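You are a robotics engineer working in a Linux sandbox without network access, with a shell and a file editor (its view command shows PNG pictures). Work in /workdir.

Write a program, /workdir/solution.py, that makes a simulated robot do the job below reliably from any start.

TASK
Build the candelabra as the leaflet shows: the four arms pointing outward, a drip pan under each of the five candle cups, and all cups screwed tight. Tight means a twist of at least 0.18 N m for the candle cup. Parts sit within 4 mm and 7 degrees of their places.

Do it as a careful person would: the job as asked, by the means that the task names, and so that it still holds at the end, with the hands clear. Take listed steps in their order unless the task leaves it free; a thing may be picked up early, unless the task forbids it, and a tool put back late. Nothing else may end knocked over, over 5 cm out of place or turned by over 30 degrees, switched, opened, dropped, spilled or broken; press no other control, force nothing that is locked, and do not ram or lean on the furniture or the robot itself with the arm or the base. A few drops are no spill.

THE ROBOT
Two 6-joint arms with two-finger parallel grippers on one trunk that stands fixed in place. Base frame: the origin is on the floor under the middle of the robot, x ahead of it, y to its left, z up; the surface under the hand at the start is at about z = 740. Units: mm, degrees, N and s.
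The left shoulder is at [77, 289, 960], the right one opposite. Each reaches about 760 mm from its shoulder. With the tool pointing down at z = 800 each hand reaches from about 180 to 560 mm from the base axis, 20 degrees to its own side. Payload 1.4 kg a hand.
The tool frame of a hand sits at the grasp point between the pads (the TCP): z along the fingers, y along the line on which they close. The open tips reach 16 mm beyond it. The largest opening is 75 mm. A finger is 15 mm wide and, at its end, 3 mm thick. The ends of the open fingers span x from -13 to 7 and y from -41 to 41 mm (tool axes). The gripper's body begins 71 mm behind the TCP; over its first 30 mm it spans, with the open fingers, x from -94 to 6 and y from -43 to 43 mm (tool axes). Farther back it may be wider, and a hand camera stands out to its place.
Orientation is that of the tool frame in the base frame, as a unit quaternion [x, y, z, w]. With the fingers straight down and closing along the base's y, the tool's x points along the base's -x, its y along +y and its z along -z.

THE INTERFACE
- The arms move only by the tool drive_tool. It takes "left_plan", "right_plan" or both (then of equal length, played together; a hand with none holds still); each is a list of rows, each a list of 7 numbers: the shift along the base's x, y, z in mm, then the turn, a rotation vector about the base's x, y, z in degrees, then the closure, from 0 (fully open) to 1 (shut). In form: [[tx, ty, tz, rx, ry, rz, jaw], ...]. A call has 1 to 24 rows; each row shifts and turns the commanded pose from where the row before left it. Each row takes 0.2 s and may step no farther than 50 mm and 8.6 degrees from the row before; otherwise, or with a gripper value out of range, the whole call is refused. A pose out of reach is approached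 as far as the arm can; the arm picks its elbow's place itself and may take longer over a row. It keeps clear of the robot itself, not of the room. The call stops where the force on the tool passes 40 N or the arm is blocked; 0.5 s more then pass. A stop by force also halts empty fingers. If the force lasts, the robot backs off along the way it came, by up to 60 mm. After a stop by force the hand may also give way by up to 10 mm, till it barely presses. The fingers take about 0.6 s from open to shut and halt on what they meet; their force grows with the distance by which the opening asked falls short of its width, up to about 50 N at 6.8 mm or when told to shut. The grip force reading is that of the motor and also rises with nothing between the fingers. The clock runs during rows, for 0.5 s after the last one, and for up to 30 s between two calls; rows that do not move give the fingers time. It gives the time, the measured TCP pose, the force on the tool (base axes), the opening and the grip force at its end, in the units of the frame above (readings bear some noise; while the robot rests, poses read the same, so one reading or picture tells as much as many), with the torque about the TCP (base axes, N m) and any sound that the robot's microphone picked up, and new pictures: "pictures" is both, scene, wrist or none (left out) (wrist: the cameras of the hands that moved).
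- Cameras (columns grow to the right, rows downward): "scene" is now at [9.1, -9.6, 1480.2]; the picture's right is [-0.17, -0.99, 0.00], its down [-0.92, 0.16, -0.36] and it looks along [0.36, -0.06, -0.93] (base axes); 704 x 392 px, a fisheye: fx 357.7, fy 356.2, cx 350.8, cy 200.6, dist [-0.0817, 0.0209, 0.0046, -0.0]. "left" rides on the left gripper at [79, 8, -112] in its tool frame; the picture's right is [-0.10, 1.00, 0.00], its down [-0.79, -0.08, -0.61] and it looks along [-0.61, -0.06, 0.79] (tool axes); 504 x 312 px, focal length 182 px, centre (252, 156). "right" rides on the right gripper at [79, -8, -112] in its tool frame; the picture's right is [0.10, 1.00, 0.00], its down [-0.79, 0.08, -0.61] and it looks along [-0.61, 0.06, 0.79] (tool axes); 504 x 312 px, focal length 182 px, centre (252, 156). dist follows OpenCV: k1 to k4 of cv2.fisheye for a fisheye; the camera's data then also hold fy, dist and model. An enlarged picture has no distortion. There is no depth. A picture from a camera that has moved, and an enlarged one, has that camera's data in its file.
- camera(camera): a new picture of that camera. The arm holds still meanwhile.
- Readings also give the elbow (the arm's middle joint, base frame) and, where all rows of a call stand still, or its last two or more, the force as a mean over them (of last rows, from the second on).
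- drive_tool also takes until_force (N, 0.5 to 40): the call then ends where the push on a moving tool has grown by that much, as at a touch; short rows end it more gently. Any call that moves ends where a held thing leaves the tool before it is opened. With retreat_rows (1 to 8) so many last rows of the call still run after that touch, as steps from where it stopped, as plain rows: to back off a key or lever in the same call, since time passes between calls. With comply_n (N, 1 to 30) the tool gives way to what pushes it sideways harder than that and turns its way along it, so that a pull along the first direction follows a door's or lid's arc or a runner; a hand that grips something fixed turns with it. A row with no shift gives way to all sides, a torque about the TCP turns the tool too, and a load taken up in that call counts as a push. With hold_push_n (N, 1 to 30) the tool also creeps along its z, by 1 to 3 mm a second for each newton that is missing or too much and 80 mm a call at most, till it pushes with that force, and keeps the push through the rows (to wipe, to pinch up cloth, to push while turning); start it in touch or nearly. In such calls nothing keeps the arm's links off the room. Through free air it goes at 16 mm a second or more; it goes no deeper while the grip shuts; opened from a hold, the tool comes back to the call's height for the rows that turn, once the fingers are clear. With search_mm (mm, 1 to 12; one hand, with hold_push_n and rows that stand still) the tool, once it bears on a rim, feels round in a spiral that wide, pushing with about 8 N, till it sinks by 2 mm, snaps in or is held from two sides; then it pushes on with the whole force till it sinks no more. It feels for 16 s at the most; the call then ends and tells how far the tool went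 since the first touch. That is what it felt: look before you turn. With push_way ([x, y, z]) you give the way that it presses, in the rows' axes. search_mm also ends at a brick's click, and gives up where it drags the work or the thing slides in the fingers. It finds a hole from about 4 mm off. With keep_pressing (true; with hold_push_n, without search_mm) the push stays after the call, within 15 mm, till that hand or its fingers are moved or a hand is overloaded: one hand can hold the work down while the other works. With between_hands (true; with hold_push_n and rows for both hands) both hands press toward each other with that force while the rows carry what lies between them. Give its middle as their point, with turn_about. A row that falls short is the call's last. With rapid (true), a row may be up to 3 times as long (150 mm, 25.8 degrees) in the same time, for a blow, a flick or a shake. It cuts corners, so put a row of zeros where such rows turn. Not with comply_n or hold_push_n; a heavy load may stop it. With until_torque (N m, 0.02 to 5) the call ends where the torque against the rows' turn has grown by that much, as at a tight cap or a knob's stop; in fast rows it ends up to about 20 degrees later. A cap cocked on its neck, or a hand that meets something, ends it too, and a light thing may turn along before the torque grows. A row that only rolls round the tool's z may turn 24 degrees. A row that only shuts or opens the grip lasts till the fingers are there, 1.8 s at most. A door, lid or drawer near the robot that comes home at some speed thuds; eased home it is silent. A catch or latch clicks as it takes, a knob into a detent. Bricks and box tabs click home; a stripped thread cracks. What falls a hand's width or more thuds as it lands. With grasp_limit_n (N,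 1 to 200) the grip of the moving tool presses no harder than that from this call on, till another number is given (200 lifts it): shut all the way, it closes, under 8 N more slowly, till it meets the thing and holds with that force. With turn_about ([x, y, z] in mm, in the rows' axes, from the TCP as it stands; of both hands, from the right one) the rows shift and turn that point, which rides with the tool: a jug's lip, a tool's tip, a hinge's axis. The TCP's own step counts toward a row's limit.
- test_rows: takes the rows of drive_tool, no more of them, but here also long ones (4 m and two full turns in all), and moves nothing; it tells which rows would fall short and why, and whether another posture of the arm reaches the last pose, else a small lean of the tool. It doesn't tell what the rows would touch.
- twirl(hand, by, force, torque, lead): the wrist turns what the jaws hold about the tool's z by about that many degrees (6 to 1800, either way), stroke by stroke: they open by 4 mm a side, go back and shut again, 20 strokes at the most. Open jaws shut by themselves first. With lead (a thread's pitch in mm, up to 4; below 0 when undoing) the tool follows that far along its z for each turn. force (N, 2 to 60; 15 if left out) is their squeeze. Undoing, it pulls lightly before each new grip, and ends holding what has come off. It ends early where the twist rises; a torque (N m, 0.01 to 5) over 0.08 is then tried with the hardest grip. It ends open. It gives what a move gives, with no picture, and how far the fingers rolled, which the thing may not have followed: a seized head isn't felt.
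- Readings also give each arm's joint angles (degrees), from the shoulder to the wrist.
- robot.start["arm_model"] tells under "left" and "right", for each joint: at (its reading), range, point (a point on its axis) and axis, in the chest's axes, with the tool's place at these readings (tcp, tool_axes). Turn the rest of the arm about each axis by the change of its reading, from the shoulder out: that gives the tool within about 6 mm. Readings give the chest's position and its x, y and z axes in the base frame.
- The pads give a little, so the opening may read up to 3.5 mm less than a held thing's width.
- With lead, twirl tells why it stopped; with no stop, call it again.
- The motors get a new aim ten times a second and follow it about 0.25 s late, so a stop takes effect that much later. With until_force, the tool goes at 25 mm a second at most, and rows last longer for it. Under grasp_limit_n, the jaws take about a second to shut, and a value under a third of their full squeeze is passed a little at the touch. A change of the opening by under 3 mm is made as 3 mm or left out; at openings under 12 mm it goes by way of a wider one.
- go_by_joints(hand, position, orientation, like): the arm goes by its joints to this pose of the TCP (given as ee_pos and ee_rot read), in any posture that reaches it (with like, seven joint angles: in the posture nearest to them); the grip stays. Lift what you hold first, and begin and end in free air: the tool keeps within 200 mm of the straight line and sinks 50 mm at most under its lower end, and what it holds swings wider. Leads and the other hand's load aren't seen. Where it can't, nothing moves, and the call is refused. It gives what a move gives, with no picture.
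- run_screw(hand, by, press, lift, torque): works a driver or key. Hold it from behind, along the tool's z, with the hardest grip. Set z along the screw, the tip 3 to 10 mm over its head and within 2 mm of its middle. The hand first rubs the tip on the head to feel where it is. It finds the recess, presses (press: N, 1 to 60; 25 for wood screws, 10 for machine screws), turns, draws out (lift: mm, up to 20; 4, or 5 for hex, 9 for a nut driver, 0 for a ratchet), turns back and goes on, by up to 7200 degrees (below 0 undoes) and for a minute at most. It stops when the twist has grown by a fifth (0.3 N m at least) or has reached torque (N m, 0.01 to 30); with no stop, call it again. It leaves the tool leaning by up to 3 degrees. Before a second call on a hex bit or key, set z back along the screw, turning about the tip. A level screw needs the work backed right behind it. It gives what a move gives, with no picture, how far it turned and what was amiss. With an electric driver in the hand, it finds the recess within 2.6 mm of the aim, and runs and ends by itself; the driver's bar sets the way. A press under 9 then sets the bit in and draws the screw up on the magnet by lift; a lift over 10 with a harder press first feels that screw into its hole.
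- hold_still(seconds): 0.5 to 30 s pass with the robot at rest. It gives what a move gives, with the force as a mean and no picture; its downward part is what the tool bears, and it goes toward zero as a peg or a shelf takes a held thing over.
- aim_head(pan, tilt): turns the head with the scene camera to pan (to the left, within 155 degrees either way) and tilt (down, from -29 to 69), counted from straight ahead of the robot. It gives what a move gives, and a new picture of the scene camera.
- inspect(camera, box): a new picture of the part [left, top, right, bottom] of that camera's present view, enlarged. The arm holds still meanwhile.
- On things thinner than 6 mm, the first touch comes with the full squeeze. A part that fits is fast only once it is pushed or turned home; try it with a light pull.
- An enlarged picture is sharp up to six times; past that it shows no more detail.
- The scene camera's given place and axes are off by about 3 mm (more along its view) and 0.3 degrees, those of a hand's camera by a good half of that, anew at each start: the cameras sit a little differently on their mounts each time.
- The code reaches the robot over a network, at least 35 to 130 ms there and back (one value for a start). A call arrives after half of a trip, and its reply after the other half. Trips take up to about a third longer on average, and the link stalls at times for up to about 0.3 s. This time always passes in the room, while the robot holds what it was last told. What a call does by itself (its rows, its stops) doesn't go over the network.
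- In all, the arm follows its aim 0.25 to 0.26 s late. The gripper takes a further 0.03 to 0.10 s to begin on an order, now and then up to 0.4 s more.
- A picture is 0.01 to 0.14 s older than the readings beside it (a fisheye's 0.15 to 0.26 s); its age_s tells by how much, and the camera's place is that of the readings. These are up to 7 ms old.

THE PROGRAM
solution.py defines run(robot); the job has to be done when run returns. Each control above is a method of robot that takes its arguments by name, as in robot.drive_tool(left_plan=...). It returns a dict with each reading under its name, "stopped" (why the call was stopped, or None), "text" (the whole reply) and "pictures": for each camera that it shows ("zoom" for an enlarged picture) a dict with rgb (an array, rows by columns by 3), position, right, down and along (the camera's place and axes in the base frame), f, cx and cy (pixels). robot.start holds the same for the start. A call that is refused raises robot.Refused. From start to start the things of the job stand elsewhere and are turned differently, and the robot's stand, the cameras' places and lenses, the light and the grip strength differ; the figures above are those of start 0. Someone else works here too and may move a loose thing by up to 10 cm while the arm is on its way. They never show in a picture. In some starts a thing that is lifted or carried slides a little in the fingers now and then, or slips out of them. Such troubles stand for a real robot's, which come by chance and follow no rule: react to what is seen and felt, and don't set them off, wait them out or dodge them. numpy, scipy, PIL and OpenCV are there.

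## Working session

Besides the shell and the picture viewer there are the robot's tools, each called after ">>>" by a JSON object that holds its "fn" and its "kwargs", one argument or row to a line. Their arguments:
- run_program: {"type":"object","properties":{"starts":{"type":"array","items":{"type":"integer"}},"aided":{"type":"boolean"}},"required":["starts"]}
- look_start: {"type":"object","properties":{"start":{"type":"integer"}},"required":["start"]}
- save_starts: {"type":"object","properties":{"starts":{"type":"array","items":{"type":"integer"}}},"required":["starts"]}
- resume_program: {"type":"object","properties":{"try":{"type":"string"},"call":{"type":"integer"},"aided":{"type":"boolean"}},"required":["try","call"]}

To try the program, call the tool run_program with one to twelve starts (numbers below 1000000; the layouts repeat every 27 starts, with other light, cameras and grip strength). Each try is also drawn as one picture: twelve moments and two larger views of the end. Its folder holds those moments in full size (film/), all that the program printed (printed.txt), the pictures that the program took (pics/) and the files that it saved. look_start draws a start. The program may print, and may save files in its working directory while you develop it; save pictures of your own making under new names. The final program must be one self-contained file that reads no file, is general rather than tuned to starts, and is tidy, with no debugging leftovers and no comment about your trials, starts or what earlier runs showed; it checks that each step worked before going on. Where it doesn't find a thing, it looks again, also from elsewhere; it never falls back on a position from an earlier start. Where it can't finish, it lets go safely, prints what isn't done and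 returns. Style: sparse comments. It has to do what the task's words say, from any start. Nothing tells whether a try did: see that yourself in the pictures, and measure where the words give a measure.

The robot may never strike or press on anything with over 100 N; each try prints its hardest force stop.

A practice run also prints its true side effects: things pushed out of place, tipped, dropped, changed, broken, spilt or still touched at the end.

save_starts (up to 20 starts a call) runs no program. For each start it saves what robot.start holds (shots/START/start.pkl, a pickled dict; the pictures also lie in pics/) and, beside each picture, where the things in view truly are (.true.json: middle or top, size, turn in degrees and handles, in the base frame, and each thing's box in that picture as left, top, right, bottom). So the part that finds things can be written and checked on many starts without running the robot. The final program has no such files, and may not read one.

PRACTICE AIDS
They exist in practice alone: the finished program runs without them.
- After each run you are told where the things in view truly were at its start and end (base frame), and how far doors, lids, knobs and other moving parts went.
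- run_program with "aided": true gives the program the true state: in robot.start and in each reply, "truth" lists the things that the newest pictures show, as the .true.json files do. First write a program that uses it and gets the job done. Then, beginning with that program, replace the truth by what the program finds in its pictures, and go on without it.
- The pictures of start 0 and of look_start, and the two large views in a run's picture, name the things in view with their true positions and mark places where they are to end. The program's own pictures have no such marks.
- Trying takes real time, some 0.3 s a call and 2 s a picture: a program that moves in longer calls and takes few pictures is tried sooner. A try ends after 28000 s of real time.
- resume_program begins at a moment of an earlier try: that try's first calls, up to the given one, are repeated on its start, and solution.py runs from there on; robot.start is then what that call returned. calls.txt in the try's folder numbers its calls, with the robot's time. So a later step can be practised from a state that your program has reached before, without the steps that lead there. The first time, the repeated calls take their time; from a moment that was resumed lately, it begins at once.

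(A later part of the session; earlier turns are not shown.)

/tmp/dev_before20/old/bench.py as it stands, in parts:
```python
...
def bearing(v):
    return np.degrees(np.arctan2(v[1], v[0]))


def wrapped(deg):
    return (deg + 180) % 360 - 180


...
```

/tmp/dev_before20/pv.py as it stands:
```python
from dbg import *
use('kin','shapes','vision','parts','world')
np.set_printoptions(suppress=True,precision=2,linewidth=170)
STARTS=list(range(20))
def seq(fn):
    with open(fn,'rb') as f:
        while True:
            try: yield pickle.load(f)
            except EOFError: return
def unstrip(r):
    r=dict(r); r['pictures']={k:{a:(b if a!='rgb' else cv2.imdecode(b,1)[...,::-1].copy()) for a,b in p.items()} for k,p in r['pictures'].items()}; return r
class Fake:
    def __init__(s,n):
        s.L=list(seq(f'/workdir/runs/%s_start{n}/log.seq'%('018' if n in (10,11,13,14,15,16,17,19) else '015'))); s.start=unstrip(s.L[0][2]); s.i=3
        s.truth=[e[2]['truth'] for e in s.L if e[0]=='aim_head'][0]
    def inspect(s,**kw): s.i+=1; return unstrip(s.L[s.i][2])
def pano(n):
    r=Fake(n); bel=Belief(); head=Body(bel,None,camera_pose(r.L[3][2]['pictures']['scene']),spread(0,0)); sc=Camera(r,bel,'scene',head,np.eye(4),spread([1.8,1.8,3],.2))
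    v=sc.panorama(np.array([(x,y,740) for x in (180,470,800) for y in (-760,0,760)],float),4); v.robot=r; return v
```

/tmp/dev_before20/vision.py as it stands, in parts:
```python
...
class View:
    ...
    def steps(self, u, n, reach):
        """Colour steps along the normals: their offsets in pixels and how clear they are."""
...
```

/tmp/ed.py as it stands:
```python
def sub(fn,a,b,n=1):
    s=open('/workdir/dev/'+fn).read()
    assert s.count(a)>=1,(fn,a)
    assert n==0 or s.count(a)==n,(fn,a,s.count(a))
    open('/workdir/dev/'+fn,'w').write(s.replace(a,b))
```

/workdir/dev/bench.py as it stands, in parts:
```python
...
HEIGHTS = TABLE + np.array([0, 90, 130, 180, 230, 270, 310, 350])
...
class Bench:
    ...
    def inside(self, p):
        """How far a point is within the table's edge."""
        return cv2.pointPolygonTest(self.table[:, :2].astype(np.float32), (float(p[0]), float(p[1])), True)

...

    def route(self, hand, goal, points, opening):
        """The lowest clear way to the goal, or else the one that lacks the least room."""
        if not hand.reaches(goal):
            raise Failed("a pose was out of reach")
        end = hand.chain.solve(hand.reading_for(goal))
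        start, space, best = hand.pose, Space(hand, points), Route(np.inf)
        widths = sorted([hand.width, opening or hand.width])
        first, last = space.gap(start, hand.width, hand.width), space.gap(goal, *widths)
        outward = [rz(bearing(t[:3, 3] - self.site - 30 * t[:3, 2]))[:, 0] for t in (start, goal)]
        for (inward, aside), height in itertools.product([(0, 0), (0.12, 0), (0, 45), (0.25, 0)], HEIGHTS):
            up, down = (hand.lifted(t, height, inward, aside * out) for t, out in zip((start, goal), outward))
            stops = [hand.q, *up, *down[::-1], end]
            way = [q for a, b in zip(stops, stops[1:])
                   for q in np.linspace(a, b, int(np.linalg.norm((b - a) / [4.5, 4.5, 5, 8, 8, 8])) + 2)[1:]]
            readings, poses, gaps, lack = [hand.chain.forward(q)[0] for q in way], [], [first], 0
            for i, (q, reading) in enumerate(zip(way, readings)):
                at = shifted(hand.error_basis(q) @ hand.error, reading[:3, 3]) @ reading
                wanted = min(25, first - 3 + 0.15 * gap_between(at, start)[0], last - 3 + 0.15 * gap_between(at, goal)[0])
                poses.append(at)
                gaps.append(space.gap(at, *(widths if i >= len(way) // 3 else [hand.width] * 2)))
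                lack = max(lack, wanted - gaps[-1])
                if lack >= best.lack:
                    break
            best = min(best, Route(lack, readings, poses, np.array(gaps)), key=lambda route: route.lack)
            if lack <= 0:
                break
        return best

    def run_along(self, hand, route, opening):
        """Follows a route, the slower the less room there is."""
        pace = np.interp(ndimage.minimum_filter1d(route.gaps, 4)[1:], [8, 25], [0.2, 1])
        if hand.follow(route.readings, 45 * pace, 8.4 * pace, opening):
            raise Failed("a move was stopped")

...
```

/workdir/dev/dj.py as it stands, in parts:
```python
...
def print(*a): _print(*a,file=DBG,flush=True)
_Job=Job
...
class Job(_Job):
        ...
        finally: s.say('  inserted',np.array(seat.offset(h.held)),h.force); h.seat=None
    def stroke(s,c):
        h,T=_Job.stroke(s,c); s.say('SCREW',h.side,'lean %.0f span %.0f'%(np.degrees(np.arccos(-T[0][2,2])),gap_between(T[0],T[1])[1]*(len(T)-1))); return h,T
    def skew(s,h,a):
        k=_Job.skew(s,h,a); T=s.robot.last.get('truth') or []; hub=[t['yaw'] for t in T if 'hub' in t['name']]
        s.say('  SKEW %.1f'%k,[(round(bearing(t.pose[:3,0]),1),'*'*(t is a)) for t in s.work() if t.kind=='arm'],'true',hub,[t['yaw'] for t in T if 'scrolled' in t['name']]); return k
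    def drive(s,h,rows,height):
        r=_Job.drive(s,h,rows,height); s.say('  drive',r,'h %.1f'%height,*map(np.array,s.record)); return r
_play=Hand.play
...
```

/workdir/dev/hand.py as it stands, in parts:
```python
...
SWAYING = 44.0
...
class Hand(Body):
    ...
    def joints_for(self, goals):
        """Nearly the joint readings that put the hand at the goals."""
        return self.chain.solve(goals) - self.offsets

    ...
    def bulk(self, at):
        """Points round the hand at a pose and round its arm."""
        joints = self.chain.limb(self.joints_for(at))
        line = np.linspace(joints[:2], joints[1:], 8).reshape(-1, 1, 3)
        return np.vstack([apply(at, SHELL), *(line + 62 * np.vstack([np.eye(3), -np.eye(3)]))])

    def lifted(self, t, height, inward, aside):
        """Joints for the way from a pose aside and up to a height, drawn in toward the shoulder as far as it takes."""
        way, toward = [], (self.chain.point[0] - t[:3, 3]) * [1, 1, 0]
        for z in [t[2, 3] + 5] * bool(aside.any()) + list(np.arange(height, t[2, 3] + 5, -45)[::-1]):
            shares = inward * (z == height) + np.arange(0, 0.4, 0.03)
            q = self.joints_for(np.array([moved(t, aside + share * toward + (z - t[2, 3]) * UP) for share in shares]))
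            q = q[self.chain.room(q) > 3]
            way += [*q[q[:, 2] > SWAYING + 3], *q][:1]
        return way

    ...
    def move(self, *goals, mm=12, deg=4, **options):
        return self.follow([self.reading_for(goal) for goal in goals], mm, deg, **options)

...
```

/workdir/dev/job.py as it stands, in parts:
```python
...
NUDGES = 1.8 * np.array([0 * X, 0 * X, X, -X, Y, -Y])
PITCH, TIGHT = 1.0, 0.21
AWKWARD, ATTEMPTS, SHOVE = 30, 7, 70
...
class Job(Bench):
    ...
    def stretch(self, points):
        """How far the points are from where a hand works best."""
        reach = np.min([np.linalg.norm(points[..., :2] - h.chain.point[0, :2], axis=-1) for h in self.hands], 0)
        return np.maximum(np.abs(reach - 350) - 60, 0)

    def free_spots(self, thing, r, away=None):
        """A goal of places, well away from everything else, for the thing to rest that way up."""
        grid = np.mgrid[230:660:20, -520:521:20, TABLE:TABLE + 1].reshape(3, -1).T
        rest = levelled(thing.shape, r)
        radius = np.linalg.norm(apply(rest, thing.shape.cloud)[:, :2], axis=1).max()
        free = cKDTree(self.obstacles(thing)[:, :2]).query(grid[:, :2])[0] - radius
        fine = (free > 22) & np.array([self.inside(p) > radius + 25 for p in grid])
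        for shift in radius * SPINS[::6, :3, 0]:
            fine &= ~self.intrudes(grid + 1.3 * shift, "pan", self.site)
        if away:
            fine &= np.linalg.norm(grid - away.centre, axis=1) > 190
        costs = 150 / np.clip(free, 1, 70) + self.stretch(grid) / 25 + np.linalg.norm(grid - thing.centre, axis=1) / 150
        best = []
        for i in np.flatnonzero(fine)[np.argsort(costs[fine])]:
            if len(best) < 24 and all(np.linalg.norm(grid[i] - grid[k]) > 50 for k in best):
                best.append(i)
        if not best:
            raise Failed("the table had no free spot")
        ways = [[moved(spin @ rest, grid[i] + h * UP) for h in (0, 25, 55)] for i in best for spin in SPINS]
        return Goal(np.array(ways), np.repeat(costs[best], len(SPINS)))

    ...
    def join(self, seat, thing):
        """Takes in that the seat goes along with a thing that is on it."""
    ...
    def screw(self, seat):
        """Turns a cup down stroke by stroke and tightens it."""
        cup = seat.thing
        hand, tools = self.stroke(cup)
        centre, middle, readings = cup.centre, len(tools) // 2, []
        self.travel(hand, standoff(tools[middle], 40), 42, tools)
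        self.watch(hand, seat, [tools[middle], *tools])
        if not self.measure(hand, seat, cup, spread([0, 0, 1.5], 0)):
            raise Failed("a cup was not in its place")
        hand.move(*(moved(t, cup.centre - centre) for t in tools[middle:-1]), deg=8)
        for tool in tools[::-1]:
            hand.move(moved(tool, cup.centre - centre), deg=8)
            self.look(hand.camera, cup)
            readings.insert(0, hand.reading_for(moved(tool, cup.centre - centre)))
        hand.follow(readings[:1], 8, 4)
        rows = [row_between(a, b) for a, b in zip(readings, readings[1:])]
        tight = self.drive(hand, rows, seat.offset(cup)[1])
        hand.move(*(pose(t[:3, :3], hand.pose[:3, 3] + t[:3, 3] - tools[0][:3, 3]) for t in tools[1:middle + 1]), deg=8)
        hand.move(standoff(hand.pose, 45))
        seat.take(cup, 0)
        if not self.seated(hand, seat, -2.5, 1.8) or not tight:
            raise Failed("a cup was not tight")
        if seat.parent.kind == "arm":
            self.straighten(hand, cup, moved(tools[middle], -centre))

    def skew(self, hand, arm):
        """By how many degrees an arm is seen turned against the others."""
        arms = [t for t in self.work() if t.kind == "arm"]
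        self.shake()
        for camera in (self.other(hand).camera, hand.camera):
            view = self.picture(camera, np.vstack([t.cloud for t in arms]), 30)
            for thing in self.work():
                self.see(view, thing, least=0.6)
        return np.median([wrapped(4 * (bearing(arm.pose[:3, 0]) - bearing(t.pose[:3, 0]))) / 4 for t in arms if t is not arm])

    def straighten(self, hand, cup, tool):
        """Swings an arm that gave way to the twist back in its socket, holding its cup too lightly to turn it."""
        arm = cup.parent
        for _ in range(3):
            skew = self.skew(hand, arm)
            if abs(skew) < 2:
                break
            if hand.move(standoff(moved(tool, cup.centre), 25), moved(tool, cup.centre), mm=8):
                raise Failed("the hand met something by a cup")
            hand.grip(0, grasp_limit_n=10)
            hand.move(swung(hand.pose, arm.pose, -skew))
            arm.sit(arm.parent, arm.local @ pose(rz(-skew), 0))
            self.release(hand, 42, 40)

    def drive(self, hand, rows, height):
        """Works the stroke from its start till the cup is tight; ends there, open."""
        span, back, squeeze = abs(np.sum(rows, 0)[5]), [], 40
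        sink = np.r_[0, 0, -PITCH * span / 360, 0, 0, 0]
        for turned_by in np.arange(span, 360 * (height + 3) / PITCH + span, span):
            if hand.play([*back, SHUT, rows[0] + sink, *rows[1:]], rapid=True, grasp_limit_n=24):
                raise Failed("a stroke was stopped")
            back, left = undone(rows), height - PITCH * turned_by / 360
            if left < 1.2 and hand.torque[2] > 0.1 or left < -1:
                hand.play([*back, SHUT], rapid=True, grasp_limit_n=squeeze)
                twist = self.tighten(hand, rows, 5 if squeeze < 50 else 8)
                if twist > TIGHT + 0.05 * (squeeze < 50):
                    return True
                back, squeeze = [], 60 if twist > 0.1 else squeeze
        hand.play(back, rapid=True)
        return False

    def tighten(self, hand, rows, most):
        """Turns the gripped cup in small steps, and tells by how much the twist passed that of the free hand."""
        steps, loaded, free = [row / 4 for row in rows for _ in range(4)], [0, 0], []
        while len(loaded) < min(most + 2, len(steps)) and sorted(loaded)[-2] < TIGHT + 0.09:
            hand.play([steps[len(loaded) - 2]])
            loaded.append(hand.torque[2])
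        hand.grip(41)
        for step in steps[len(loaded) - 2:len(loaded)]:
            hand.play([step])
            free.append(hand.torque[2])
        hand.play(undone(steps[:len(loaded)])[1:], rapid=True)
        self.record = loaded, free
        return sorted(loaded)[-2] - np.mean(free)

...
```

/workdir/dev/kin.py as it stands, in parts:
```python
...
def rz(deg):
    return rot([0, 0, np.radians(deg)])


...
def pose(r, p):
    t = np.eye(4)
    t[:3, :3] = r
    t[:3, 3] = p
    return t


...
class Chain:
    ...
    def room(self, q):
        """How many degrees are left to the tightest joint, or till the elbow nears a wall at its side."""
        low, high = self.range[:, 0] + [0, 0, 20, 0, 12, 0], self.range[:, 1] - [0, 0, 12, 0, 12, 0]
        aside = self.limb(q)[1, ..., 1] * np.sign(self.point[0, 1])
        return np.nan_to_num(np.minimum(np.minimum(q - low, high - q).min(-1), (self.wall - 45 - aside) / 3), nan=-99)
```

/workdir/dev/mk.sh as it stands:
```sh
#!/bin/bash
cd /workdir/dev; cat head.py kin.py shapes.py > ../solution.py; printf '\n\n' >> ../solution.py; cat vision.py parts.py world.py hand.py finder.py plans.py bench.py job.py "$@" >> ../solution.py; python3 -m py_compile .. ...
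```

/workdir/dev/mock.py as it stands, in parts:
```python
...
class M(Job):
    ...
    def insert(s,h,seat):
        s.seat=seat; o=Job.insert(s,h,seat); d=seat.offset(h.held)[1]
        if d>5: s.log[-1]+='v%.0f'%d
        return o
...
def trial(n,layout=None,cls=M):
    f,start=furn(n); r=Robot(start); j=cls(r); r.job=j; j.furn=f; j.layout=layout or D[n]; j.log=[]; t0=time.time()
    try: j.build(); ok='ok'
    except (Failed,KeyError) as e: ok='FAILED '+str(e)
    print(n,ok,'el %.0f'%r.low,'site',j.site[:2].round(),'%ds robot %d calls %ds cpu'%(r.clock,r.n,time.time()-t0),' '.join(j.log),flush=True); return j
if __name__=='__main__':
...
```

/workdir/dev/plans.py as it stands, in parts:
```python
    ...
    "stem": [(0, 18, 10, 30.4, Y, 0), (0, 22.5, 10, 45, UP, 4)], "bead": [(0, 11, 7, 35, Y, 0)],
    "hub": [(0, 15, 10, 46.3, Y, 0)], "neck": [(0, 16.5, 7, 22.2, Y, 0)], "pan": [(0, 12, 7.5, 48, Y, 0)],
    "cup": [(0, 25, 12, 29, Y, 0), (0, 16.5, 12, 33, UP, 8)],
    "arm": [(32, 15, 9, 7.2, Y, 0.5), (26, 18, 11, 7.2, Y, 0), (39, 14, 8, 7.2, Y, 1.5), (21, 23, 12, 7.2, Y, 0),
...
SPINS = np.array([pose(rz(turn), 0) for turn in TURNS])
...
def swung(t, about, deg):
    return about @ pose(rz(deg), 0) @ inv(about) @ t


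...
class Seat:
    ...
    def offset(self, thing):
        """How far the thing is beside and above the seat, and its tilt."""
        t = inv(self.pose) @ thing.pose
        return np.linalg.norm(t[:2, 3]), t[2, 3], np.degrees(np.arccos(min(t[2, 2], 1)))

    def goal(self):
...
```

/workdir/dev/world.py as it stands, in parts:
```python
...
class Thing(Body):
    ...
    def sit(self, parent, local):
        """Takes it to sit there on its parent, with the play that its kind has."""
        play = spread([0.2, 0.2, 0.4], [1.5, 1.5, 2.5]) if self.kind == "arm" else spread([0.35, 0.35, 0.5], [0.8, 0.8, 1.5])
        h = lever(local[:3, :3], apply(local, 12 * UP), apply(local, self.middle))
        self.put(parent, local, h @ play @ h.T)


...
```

```bash
cd /workdir/dev; python3 /tmp/tx.py 022_start32 699 | head -1 | grep -o "hand out.*" | cut -c1-220; mkdir -p old22; cp *.py old22/; python3 - <<'E'
exec(open('/tmp/ed.py').read())
sub('hand.py','line + 62 * np','line + 75 * np')
sub('bench.py','''    def route(self, hand, goal, points, opening):
''','''    def low_courses(self, hand, goal):
        """Joints to pass so that a load stays low, and rises only beside the site and well within the table's edge."""
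        start, bend = hand.pose, min(SWAYING + 3, hand.joints_for(goal)[2])
        spots = [self.site + radius * way for radius in (135, 175, 215) for way in SPINS[::2, :3, 0]]
        spots.sort(key=lambda p: np.hypot(*(p - start[:3, 3])[:2]) + 2 * np.hypot(*(p - goal[:3, 3])[:2]) - 4 * min(self.inside(p), 240))
        for spot, height in itertools.product(spots, start[2, 3] + np.array([10, 40])):
            column = hand.joints_for(np.array([pose(goal[:3, :3], [*spot[:2], z]) for z in np.linspace(height, goal[2, 3] + 5, 4)]))
            if hand.chain.room(column).min() > 3 and column[:, 2].min() > bend:
                yield [*hand.lifted(start, height, 0, np.zeros(3)), *column]

    def courses(self, hand, goal):
        """Joints to pass on the way to the goal, the lowest ways first."""
        ends = hand.pose, goal
        if hand.held and goal[2, 3] > hand.pose[2, 3] + 60:
            yield from itertools.islice(self.low_courses(hand, goal), 24)
        outward = [rz(bearing(t[:3, 3] - self.site - 30 * t[:3, 2]))[:, 0] for t in ends]
        for (inward, aside), height in itertools.product([(0, 0), (0.12, 0), (0, 45), (0.25, 0)], HEIGHTS):
            up, down = (hand.lifted(t, height, inward, aside * out) for t, out in zip(ends, outward))
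            yield [*up, *down[::-1]]

    def route(self, hand, goal, points, opening):
''')
sub('bench.py','''        outward = [rz(bearing(t[:3, 3] - self.site - 30 * t[:3, 2]))[:, 0] for t in (start, goal)]
        for (inward, aside), height in itertools.product([(0, 0), (0.12, 0), (0, 45), (0.25, 0)], HEIGHTS):
            up, down = (hand.lifted(t, height, inward, aside * out) for t, out in zip((start, goal), outward))
            stops = [hand.q, *up, *down[::-1], end]
''','''        for course in self.courses(hand, goal):
            stops = [hand.q, *course, end]
''')
sub('job.py','''        fine = (free > 22) & np.array([self.inside(p) > radius + 25 for p in grid])
''','''        inside = np.array([self.inside(p) for p in grid]) - radius
        fine = (free > 22) & (inside > 25)
''')
sub('job.py','''        costs = 150 / np.clip(free, 1, 70) + self.stretch(grid) / 25 + np.linalg.norm(grid - thing.centre, axis=1) / 150
''','''        costs = 150 / np.clip([free, inside], 1, 70).min(0) + self.stretch(grid) / 25 + np.linalg.norm(grid - thing.centre, axis=1) / 150
''')
sub('job.py','''        tight = self.drive(hand, rows, seat.offset(cup)[1])
''','''        # The twist on an outer cup would swing its arm round, so the hand braces against that.
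        brace = np.r_[BRACE * seat.parent.pose[:3, 1] * (seat.parent.kind == "arm"), 0, 0, 0]
        tight = self.drive(hand, rows, seat.offset(cup)[1], brace)
''')
sub('job.py','def drive(self, hand, rows, height):','def drive(self, hand, rows, height, brace):')
sub('job.py','twist = self.tighten(hand, rows, 5 if squeeze < 50 else 8)','twist = self.tighten(hand, rows, brace, 5 if squeeze < 50 else 8)')
sub('job.py','def tighten(self, hand, rows, most):','def tighten(self, hand, rows, brace, most):')
sub('job.py','''for _ in range(4)], [0, 0], []
''','''for _ in range(4)], [0, 0], []
        steps[0] = steps[0] + brace
''')
sub('job.py','PITCH, TIGHT = 1.0, 0.21','PITCH, TIGHT, BRACE = 1.0, 0.21, 3.5')
sub('job.py','''        return np.median([wrapped(4 * (bearing(arm.pose[:3, 0]) - bearing(t.pose[:3, 0]))) / 4 for t in arms if t is not arm])
''','''        return np.median([wrapped(4 * (bearing(arm.pose[:3, 0]) - bearing(t.pose[:3, 0]))) / 4 for t in arms if t is not arm])
''')
sub('job.py','''            if abs(skew) < 2:
''','''            if abs(skew) < 2.7:
''')
sub('job.py','''            hand.move(swung(hand.pose, arm.pose, -skew))
            arm.sit(arm.parent, arm.local @ pose(rz(-skew), 0))
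''','''            hand.move(swung(hand.pose, arm.pose, -skew - 2.5 * np.sign(skew)), mm=1.5)
''')
sub('dj.py','''    def drive(s,h,rows,height):
        r=_Job.drive(s,h,rows,height)''','''    def drive(s,h,rows,height,brace):
        r=_Job.drive(s,h,rows,height,brace)''')
sub('dj.py',"(round(bearing(t.pose[:3,0]),1),'*'*(t is a))","'%.1f%s'%(bearing(t.pose[:3,0]),'*'*(t is a))")
sub('mock.py','''    def stroke(s,c):''','''    def run_along(s,h,r,o):
        if h.held and r.poses[-1][2,3]>h.pose[2,3]+60:
            risk=sum(np.exp(-max(0,s.inside(t[:3,3]))/(.7*(t[2,3]-765))) for t in r.poses); k=[t[2,3]>h.pose[2,3]+55 for t in r.poses].index(True)
            s.risks.append((risk,len(r.poses),k,s.inside(r.poses[k][:3,3]),r.lack))
        Job.run_along(s,h,r,o)
    risks=[]
    def stroke(s,c):''')
sub('mock.py',"' '.join(j.log),flush=True); return j","' '.join(j.log),flush=True); R=np.array(j.risks); print('   inside %.0f'%j.inside(j.site),'risk,n,k,inside,lack',R.mean(0).round(1),'rise inside',R[:,3].round()); j.risks.clear(); return j")
E
(timeout 500 python3 mock.py 10 18 > /tmp/o1.txt 2>&1 &) ; mkdir -p /tmp/oldm; cp old22/*.py sight.pkl /tmp/oldm/; cp mock.py /tmp/oldm/; grep -n "workdir" pv.py; sed -i 's#/workdir/dev#/tmp/oldm#' /tmp/oldm/pv.py; cd /tmp/oldm; timeout 500 python3 mock.py 10 18; sleep 20; cat /tmp/o1.txt
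```

```text
hand out of reach, approached as far as the arm can: row 3 (row 3: the arm would meet the robot's body; short by 6.0 mm and 0.0 degrees) | right_ee_pos: [457.1, -211.2, 988.3] | right_ee_rot: [-0.558, 0.724, 0.244, 0.324
14:        s.L=list(seq(f'/workdir/runs/%s_start{n}/log.seq'%('018' if n in (10,11,13,14,15,16,17,19) else '015'))); s.start=unstrip(s.L[0][2]); s.i=3
10 ok el 42 site [375.  -0.] 925s robot 582 calls 46s cpu panL15/5> cupR10/5> cupR10/5> footR40/2 stemL40/6v48 beadL35/2v8 hubL50/15 armL15/4 armL30/5 armL20/7* armL20/11 neckL25/6 panR15/0 cupR15/4 (r 10 160) panR15/0 panR15/0 panL15/0 panR15/1 cupR10/4 (r 10 170) cupR15/4 (r 10 170) cupR30/6 (r 10 170) cupL40/8 (l 10 170)
   inside 70 risk,n,k,inside,lack [  7.3  26.3  11.  180.    0.1] rise inside [234. 106. 235. 157.  93. 196. 226. 204. 177. 177. 158. 125. 178. 178. 178. 113. 235. 272.]
18 ok el 44 site [390.   0.] 929s robot 575 calls 56s cpu panR15/5> cupR10/3> footR40/2 stemL40/6v48 beadL35/2v8 hubL30/3 armR15/2 armL15/3 armL15/5 armL30/8 neckL20/4 panR15/0 cupL20/4 (l 20 150) panR15/0 panR15/0 panR15/1 panR25/2 cupR10/3 (r 10 170) cupR15/4 (r 10 170) cupR25/5 (r 10 160) cupR30/8 (l 10 170)
   inside 133 risk,n,k,inside,lack [  5.6  24.9   9.4 201.6   0.3] rise inside [237. 260. 237.  66.  96. 297. 157. 241. 240.  85. 241.  35. 241. 267. 221. 177. 267. 267.]
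10 ok el 42 site [375.  -0.] 925s robot 582 calls 49s cpu panL15/5> cupR10/5> cupR10/5> footR40/2 stemL40/6v48 beadL35/2v8 hubL50/15 armL15/4 armL30/5 armL20/7* armL20/11 neckL25/6 panR15/0 cupR15/4 (r 10 160) panR15/0 panR15/0 panL15/0 panR15/1 cupR10/4 (r 10 170) cupR15/4 (r 10 170) cupR30/6 (r 10 170) cupL40/8 (l 10 170)
   inside 70 risk,n,k,inside,lack [  7.3  26.3  11.  180.    0.1] rise inside [234. 106. 235. 157.  93. 196. 226. 204. 177. 177. 158. 125. 178. 178. 178. 113. 235. 272.]
18 ok el 44 site [390.   0.] 929s robot 575 calls 56s cpu panR15/5> cupR10/3> footR40/2 stemL40/6v48 beadL35/2v8 hubL30/3 armR15/2 armL15/3 armL15/5 armL30/8 neckL20/4 panR15/0 cupL20/4 (l 20 150) panR15/0 panR15/0 panR15/1 panR25/2 cupR10/3 (r 10 170) cupR15/4 (r 10 170) cupR25/5 (r 10 160) cupR30/8 (l 10 170)
   inside 133 risk,n,k,inside,lack [  5.6  24.9   9.4 201.6   0.3] rise inside [237. 260. 237.  66.  96. 297. 157. 241. 240.  85. 241.  35. 241. 267. 221. 177. 267. 267.]
```

```bash
cd /workdir/dev; cat > /tmp/k4.py <<'E'
import sys; sys.path.insert(0,'/workdir/dev'); import os; os.chdir('/workdir/dev')
exec(open('mock.py').read().split("if __name__")[0])
class M2(M):
    def low_courses(s,h,g):
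        s.k=0; L=list(M.low_courses(s,h,g)); s.nl=len(L)
        for c in L: s.k+=1; yield c
    def courses(s,h,g):
        s.tot=0
        for c in M.courses(s,h,g): s.tot+=1; yield c
    def run_along(s,h,r,o):
        n=len(s.risks); a=h.pose; M.run_along(s,h,r,o)
        if len(s.risks)>n: print(h.side[0],h.held.kind,a[:3,3].round(),r.poses[-1][:3,3].round(),'feasible',s.nl,'tried',s.k,'rise',r.poses[s.risks[-1][2]][:3,3].round(),np.round(s.risks[-1],1))
for n in map(int,sys.argv[1:]): trial(n,cls=M2)
E
python3 /tmp/k4.py 18 | cut -c1-170
```

```text
l stem [582. 269. 825.] [385.   4. 973.] feasible 79 tried 2 rise [494.  87. 884.] [  3.1  21.    8.  237.    0. ]
l bead [581. 110. 822.] [385.   4. 970.] feasible 73 tried 1 rise [517.  46. 880.] [  3.3  22.    7.  259.8   0. ]
l hub [615. 372. 823.] [387.   5. 971.] feasible 64 tried 2 rise [494.  87. 882.] [  3.4  27.   13.  237.    0. ]
r arm [310.  70. 826.] [423.  39. 917.] feasible 58 tried 13 rise [322. 117. 893.] [ 5.7 16.   9.  65.6  0. ]
l arm [406. 124. 826.] [428. -33. 917.] feasible 58 tried 24 rise [352. 212. 893.] [ 8.2 38.  16.  96.   4.8]
l arm [552. 222. 826.] [357. -38. 917.] feasible 50 tried 24 rise [553. 262. 895.] [  8.1  32.    7.  297.    0. ]
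l arm [384. 283. 845.] [348.  36. 926.] feasible 70 tried 15 rise [413. 133. 906.] [  3.9  21.   13.  156.6   0. ]
l neck [490. 367. 828.] [387.   3. 976.] feasible 54 tried 1 rise [497. 186. 886.] [  3.4  23.    8.  240.8   0. ]
r pan [ 434. -229.  823.] [387.  -2. 971.] feasible 52 tried 1 rise [ 497. -186.  881.] [  3.5  25.    9.  240.    0. ]
l cup [ 342. -125.  837.] [387.   3. 985.] feasible 54 tried 24 rise [ 342. -126.  895.] [ 6.1 13.   2.  85.   0. ]
r pan [ 337. -358.  823.] [337. -60. 942.] feasible 54 tried 1 rise [ 498. -186.  890.] [  5.   34.   18.  240.6   0. ]
r pan [ 291. -251.  823.] [329.  48. 942.] feasible 54 tried 24 rise [ 292. -251.  890.] [24.  36.   4.  34.7  0. ]
r pan [ 444. -405.  823.] [446. -52. 942.] feasible 54 tried 1 rise [ 498. -186.  890.] [  1.7  23.   13.  240.6   0. ]
r pan [ 592. -388.  823.] [436.  55. 942.] feasible 62 tried 4 rise [ 524. -112.  891.] [  1.9  24.   12.  266.7   0. ]
r cup [ 508. -215.  837.] [338. -60. 956.] feasible 46 tried 1 rise [ 478. -151.  904.] [  4.6  22.    7.  220.7   0. ]
r cup [ 434. -316.  837.] [329.  48. 956.] feasible 52 tried 24 rise [ 435. -316.  897.] [ 10.8  28.    2.  177.3   0. ]
r cup [557. -76. 837.] [444. -52. 956.] feasible 60 tried 3 rise [ 524. -112.  904.] [  1.8  20.    9.  267.3   0. ]
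r cup [ 467. -147.  837.] [436.  54. 956.] feasible 70 tried 6 rise [ 524. -112.  905.] [  2.3  23.   12.  266.7   0. ]
18 ok el 44 site [390.   0.] 929s robot 575 calls 51s cpu panR15/5> cupR10/3> footR40/2 stemL40/6v48 beadL35/2v8 hubL30/3 armR15/2 armL15/3 armL15/5 armL30/8 neckL20/4 pa
   inside 133 risk,n,k,inside,lack [  5.6  24.9   9.4 201.6   0.3] rise inside [237. 260. 237.  66.  96. 297. 157. 241. 240.  85. 241.  35. 241. 267. 221. 177. 267. 267.]
```

```bash
cd /workdir/dev; python3 - <<'E'
exec(open('/tmp/ed.py').read())
sub('bench.py','''        for spot, height in itertools.product(spots, start[2, 3] + np.array([10, 40])):
            column = hand.joints_for(np.array([pose(goal[:3, :3], [*spot[:2], z]) for z in np.linspace(height, goal[2, 3] + 5, 4)]))
            if hand.chain.room(column).min() > 3 and column[:, 2].min() > bend:
                yield [*hand.lifted(start, height, 0, np.zeros(3)), *column]
''','''        low = start[2, 3] + 20
        for spot, top in itertools.product(spots, goal[2, 3] + np.array([4, 30, 65])):
            column = hand.joints_for(np.array([pose(goal[:3, :3], [*spot[:2], z]) for z in np.linspace(low, top, 4)]))
            if hand.chain.room(column).min() > 3 and column[:, 2].min() > bend:
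                yield [*hand.lifted(start, low), *column, *hand.lifted(goal, top)[::-1]]
''')
sub('bench.py','self.low_courses(hand, goal), 24)','self.low_courses(hand, goal), 30)')
sub('hand.py','def lifted(self, t, height, inward, aside):','def lifted(self, t, height, inward=0, aside=np.zeros(3)):')
E
python3 /tmp/k4.py 18 | cut -c1-170 > /tmp/o1.txt &  python3 /tmp/k4.py 10 | cut -c1-170; wait; cat /tmp/o1.txt
```

```text
l stem [610. 175. 825.] [370.   4. 973.] feasible 113 tried 1 rise [539.  60. 889.] [  5.4  24.    7.  234.    0. ]
l bead [345. 355. 822.] [370.   4. 970.] feasible 105 tried 30 rise [412. 231. 878.] [  6.7  19.    7.  106.4   1.5]
l hub [707. 305. 825.] [366.   2. 973.] feasible 115 tried 4 rise [539. 138. 889.] [  5.   31.   16.  234.2   0. ]
l arm [392. 117. 833.] [408.  38. 917.] feasible 64 tried 5 rise [462. 152. 898.] [  3.8  19.   11.  157.    0. ]
l arm [603. 404. 825.] [330.  39. 916.] feasible 110 tried 26 rise [398. 133. 883.] [ 6.8 35.  25.  93.2  0. ]
l arm [357. 271. 833.] [417. -37. 916.] feasible 91 tried 30 rise [358. 271. 890.] [20.6 36.   2.  53.   0. ]
l arm [559. 167. 844.] [316. -65. 935.] feasible 78 tried 30 rise [531. 214. 920.] [ 16.5  31.    5.  225.7   0. ]
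l neck [531.  21. 828.] [371.   3. 976.] feasible 84 tried 1 rise [509. 112. 892.] [  5.5  27.   11.  203.6   0. ]
r pan [ 558. -383.  823.] [372.  -2. 971.] feasible 72 tried 1 rise [ 482. -186.  887.] [  5.4  27.   12.  177.1   0. ]
r cup [ 397. -300.  837.] [374.  -3. 985.] feasible 66 tried 1 rise [ 482. -186.  901.] [  7.6  30.   14.  177.1   0. ]
r pan [ 378. -156.  823.] [322. -60. 942.] feasible 78 tried 2 rise [ 463. -151.  895.] [  7.3  23.   10.  157.5   0. ]
r pan [ 430. -396.  823.] [315.  48. 942.] feasible 77 tried 6 rise [ 463. -151.  880.] [ 14.6  36.   12.  158.    0. ]
l pan [438. 416. 823.] [422.  60. 942.] feasible 78 tried 2 rise [483. 186. 895.] [  3.1  21.   12.  177.5   0. ]
r pan [ 505. -260.  823.] [430. -53. 942.] feasible 77 tried 2 rise [ 483. -186.  895.] [  2.7  17.    8.  177.5   0. ]
r cup [ 353. -230.  837.] [323. -59. 956.] feasible 67 tried 1 rise [ 483. -186.  909.] [  9.8  30.   14.  177.6   0. ]
r cup [ 417. -222.  837.] [315.  48. 956.] feasible 75 tried 13 rise [ 406. -172.  894.] [ 17.8  31.    7.  101.    0. ]
r cup [ 622. -298.  837.] [427. -53. 956.] feasible 98 tried 1 rise [ 540. -138.  908.] [  3.1  23.   11.  234.7   0. ]
l cup [603.  66. 836.] [418.  62. 955.] feasible 118 tried 4 rise [577.  73. 907.] [  4.  24.   7. 272.   0.]
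10 ok el 42 site [375.  -0.] 927s robot 582 calls 44s cpu panL15/5> cupR10/5> cupR10/5> footR40/2 stemL40/6v48 beadL35/2v8 hubL50/15 armL15/4 armL30/5 armL20/7* armL20/11
   inside 70 risk,n,k,inside,lack [  8.1  26.9  10.6 173.2   0.1] rise inside [234. 106. 234. 157.  93.  53. 226. 204. 177. 177. 158. 158. 177. 178. 178. 101. 235. 272.]
l stem [582. 269. 825.] [385.   4. 973.] feasible 110 tried 1 rise [493.  87. 889.] [  3.1  21.    8.  236.5   0. ]
l bead [581. 110. 822.] [385.   4. 970.] feasible 101 tried 1 rise [517.  46. 886.] [  3.3  22.    7.  259.8   0. ]
l hub [615. 372. 823.] [387.   5. 971.] feasible 89 tried 1 rise [493.  87. 887.] [  3.1  26.   13.  236.5   0. ]
r arm [310.  70. 826.] [423.  39. 917.] feasible 82 tried 17 rise [322. 117. 883.] [ 6.1 16.   8.  65.8  0. ]
l arm [406. 124. 826.] [428. -33. 917.] feasible 82 tried 30 rise [353. 212. 883.] [ 8.7 38.  15.  96.3  4.8]
l arm [552. 222. 826.] [357. -38. 917.] feasible 65 tried 9 rise [366. 133. 891.] [ 10.5  41.   21.  109.7   0. ]
l arm [384. 283. 845.] [348.  36. 926.] feasible 99 tried 20 rise [413. 133. 908.] [  3.8  19.   12.  156.6   0. ]
l neck [490. 367. 828.] [387.   3. 976.] feasible 74 tried 1 rise [497. 186. 892.] [  3.5  23.    8.  240.8   0. ]
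r pan [ 434. -229.  823.] [387.  -2. 971.] feasible 69 tried 1 rise [ 497. -186.  887.] [  3.4  24.    9.  240.    0. ]
l cup [ 342. -125.  837.] [387.   3. 985.] feasible 73 tried 30 rise [ 342. -126.  895.] [ 6.1 13.   2.  85.   0. ]
r pan [ 337. -358.  823.] [337. -60. 942.] feasible 75 tried 1 rise [ 498. -186.  895.] [  5.2  33.   18.  240.5   0. ]
r pan [ 291. -251.  823.] [329.  48. 942.] feasible 75 tried 10 rise [ 414. -132.  880.] [ 14.1  38.   14.  157.    0. ]
r pan [ 444. -405.  823.] [446. -52. 942.] feasible 75 tried 1 rise [ 498. -186.  895.] [  1.7  22.   13.  240.5   0. ]
r pan [ 592. -388.  823.] [436.  55. 942.] feasible 89 tried 6 rise [ 498. -186.  895.] [  2.6  28.   13.  240.4   0. ]
r cup [ 508. -215.  837.] [338. -60. 956.] feasible 63 tried 1 rise [ 478. -151.  909.] [  4.6  22.    7.  220.6   0. ]
r cup [ 434. -316.  837.] [329.  48. 956.] feasible 72 tried 11 rise [ 421. -172.  894.] [ 11.7  33.    9.  163.9   0. ]
r cup [557. -76. 837.] [444. -52. 956.] feasible 85 tried 3 rise [ 524. -112.  909.] [  1.9  20.    9.  267.2   0. ]
r cup [ 467. -147.  837.] [436.  54. 956.] feasible 95 tried 8 rise [ 477. -151.  900.] [  5.   31.   12.  220.1   0. ]
18 ok el 44 site [390.   0.] 931s robot 575 calls 50s cpu panR15/5> cupR10/3> footR40/2 stemL40/6v48 beadL35/2v8 hubL30/3 armR15/2 armL15/3 armL15/5 armL30/8 neckL20/4 pa
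   inside 133 risk,n,k,inside,lack [  5.5  26.1  11.  193.2   0.3] rise inside [236. 260. 236.  66.  96. 110. 157. 241. 240.  85. 240. 157. 240. 240. 221. 164. 267. 220.]
```

```bash
cd /workdir/dev; python3 - <<'E'
exec(open('/tmp/ed.py').read())
sub('bench.py','            if lack <= 0:','            if lack <= 2:')
sub('plans.py','''"neck": [(0, 16.5, 7, 22.2, Y, 0)], "pan": [(0, 12, 7.5, 48, Y, 0)],
    "cup"''','''"neck": [(0, 16.5, 7, 22.2, Y, 0)],
    "pan": [(0, 12, 7.5, 48, Y, 0), (0, 6, 7.5, 47.5, Y, 8)], "cup"''')
E
cat mock2.py; (timeout 280 python3 mock2.py pan 0 3 x > /tmp/o1.txt 2>&1 &); timeout 280 python3 mock2.py pan 3 6 x; sleep 3; cat /tmp/o1.txt
```

```text
from mock import *
def fallen(n,kind,seed,down=(0,1,0),verbose=False):
    rng=np.random.default_rng(seed); f,start=furn(n); r=Robot(start); j=M(r); r.job=j; j.furn=f; j.layout=D[n]; j.log=[]
    j.begin(); j.foot.local=pose(np.eye(3),j.site)
    j.things=[t for t in j.things if t.kind in('rack','foot') or t not in j.in_the_way(j.site) or t.kind==kind or not setattr(t,'local',moved(t.local,[0,2000,0]))]
    def mount(k,parent,place):
        t=j.loose(k)[0]; t.put(parent,place,spread(.3,.3)); t.built=True; return t
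    stages=[('stem',34),('bead',79),('hub',97),('arm',0),('neck',130.4),('pan',166.4),('cup',171.1)]
    outer=kind in('pan','cup') and seed%3
    for k,h in stages:
        if k=='arm':
            places=[(hub,spin@pose(np.eye(3),[SOCKET,0,2]),24) for spin in SPINS[::9]]
            if kind=='arm':
                left=rng.integers(4); [mount(k,*p[:2]) for i,p in enumerate(places) if i!=left]; place=places[left]; break
            arms=[mount(k,*p[:2]) for p in places]; continue
        if k==kind and not outer: place=(j.foot,raised(np.eye(4),h),ROD-h); break
        t=mount(k,j.foot,pose(rz(45),h*UP)); hub=t if k=='hub' else locals().get('hub')
    else:
        for k,h in (('pan',40),('cup',44.7)):
            places=[(a,pose(np.eye(3),[STUD,0,h]),52-h) for a in arms]; left=rng.integers(4) if k==kind else -1
            [mount(k,*p[:2]) for i,p in enumerate(places) if i!=left]
            if k==kind: place=places[left]; break
    for t in j.loose(kind)[1:]: j.things.remove(t)
    t=j.loose(kind)[0]; home=t.centre.copy() if abs(t.centre[1])<900 else np.array([400,300,740.])
    rest=resting(kind,np.array(down)*(rng.choice([1,-1]) if down[1] else 1))
    for _ in range(999):
        p=j.site+rng.uniform(0,1)*(home-j.site)+rng.normal(0,45,3); t.local=pose(rz(rng.uniform(0,360)),[*p[:2],TABLE])@rest
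        if cKDTree(j.obstacles(t)).query(t.cloud)[0].min()>3 and j.inside(t.centre)>25 and np.linalg.norm(t.cloud[:,:2]-j.site[:2],axis=1).min()>60 and not any((np.abs(apply(inv(k.pose),t.cloud)[:,:2])<[51,81]).all(1).any() for k in j.loose('rack')): break
    at=t.centre.round(); hd=bearing(t.pose[:3,2 if t.shape.round else 0]); t0=time.time(); j.screw=lambda s:None; j.troubles=2; j.t=t; j.place=place
    if verbose: return j
    try: j.fill(kind,[place]); ok='ok'
    except (Failed,KeyError) as e: ok='FAILED'
    print(n,kind,seed,ok,'site',j.site[:2].round(),'at',at[:2],'d %.0f hd %.0f'%(np.linalg.norm(at[:2]-j.site[:2]),hd),'%ds'%(time.time()-t0),' '.join(j.log),flush=True)
if __name__=='__main__':
    kind=sys.argv[1]; a,b=map(int,sys.argv[2:4])
    for s in range(a,b): fallen(s%20,kind,s,(0,0,1) if len(sys.argv)>4 else (0,1,0))
    RECOVER ('the pan could not be taken', ['advance', 'mount', 'choose', 'make_room'])
3 pan 3 FAILED site [360.   0.] at [238.   4.] d 122 hd 34 153s 
```

```bash
cd /workdir/dev; ps aux | grep -E "python|mock" | grep -v grep; ls; cat mk.sh; wc -l *.py
```

```text
F.npy
an1.py
an10.py
an2.py
an3.py
an4.py
an5.py
an6.py
an7.py
an8.py
an9.py
base.py
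bench.py
d7.py
dbg.py
dims.json
dims0.py
dims_new.json
dj.py
e1.py
e2.py
e3.py
finder.py
h1.py
h2.py
hand.py
head.py
inj.py
ins.py
job.py
kin.py
lay.py
ld.py
lg.py
mk.sh
mock.py
mock2.py
old
old16
old19
old20
old21
old22
parts.py
plans.py
pv.py
rec.py
rp.py
sh.sh
shapes.py
sight.pkl
t.py
t2.py
t3.py
t4.py
tr.py
vision.py
world.py
x1.py
x2.py
x3.py
x4.py
x5.py
x6.py
x7.py
x8.py
#!/bin/bash
cd /workdir/dev; cat head.py kin.py shapes.py > ../solution.py; printf '\n\n' >> ../solution.py; cat vision.py parts.py world.py hand.py finder.py plans.py bench.py job.py "$@" >> ../solution.py; python3 -m py_compile ../solution.py; rm -rf ../__pycache__
    46 an1.py
    15 an10.py
    24 an2.py
    14 an3.py
    91 an4.py
    19 an5.py
    45 an6.py
    16 an7.py
    32 an8.py
    15 an9.py
    60 base.py
   399 bench.py
     6 d7.py
    12 dbg.py
    29 dims0.py
    73 dj.py
    15 e1.py
    23 e2.py
    36 e3.py
   181 finder.py
    15 h1.py
     8 h2.py
   252 hand.py
    12 head.py
    19 inj.py
     9 ins.py
   528 job.py
   115 kin.py
    17 lay.py
    10 ld.py
    13 lg.py
    84 mock.py
    36 mock2.py
    44 parts.py
   157 plans.py
    19 pv.py
    38 rec.py
    22 rp.py
   101 shapes.py
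    15 t.py
    13 t2.py
    10 t3.py
     9 t4.py
     7 tr.py
   174 vision.py
   143 world.py
    75 x1.py
    15 x2.py
    13 x3.py
    26 x4.py
    24 x5.py
    32 x6.py
    11 x7.py
    14 x8.py
  3231 total
```

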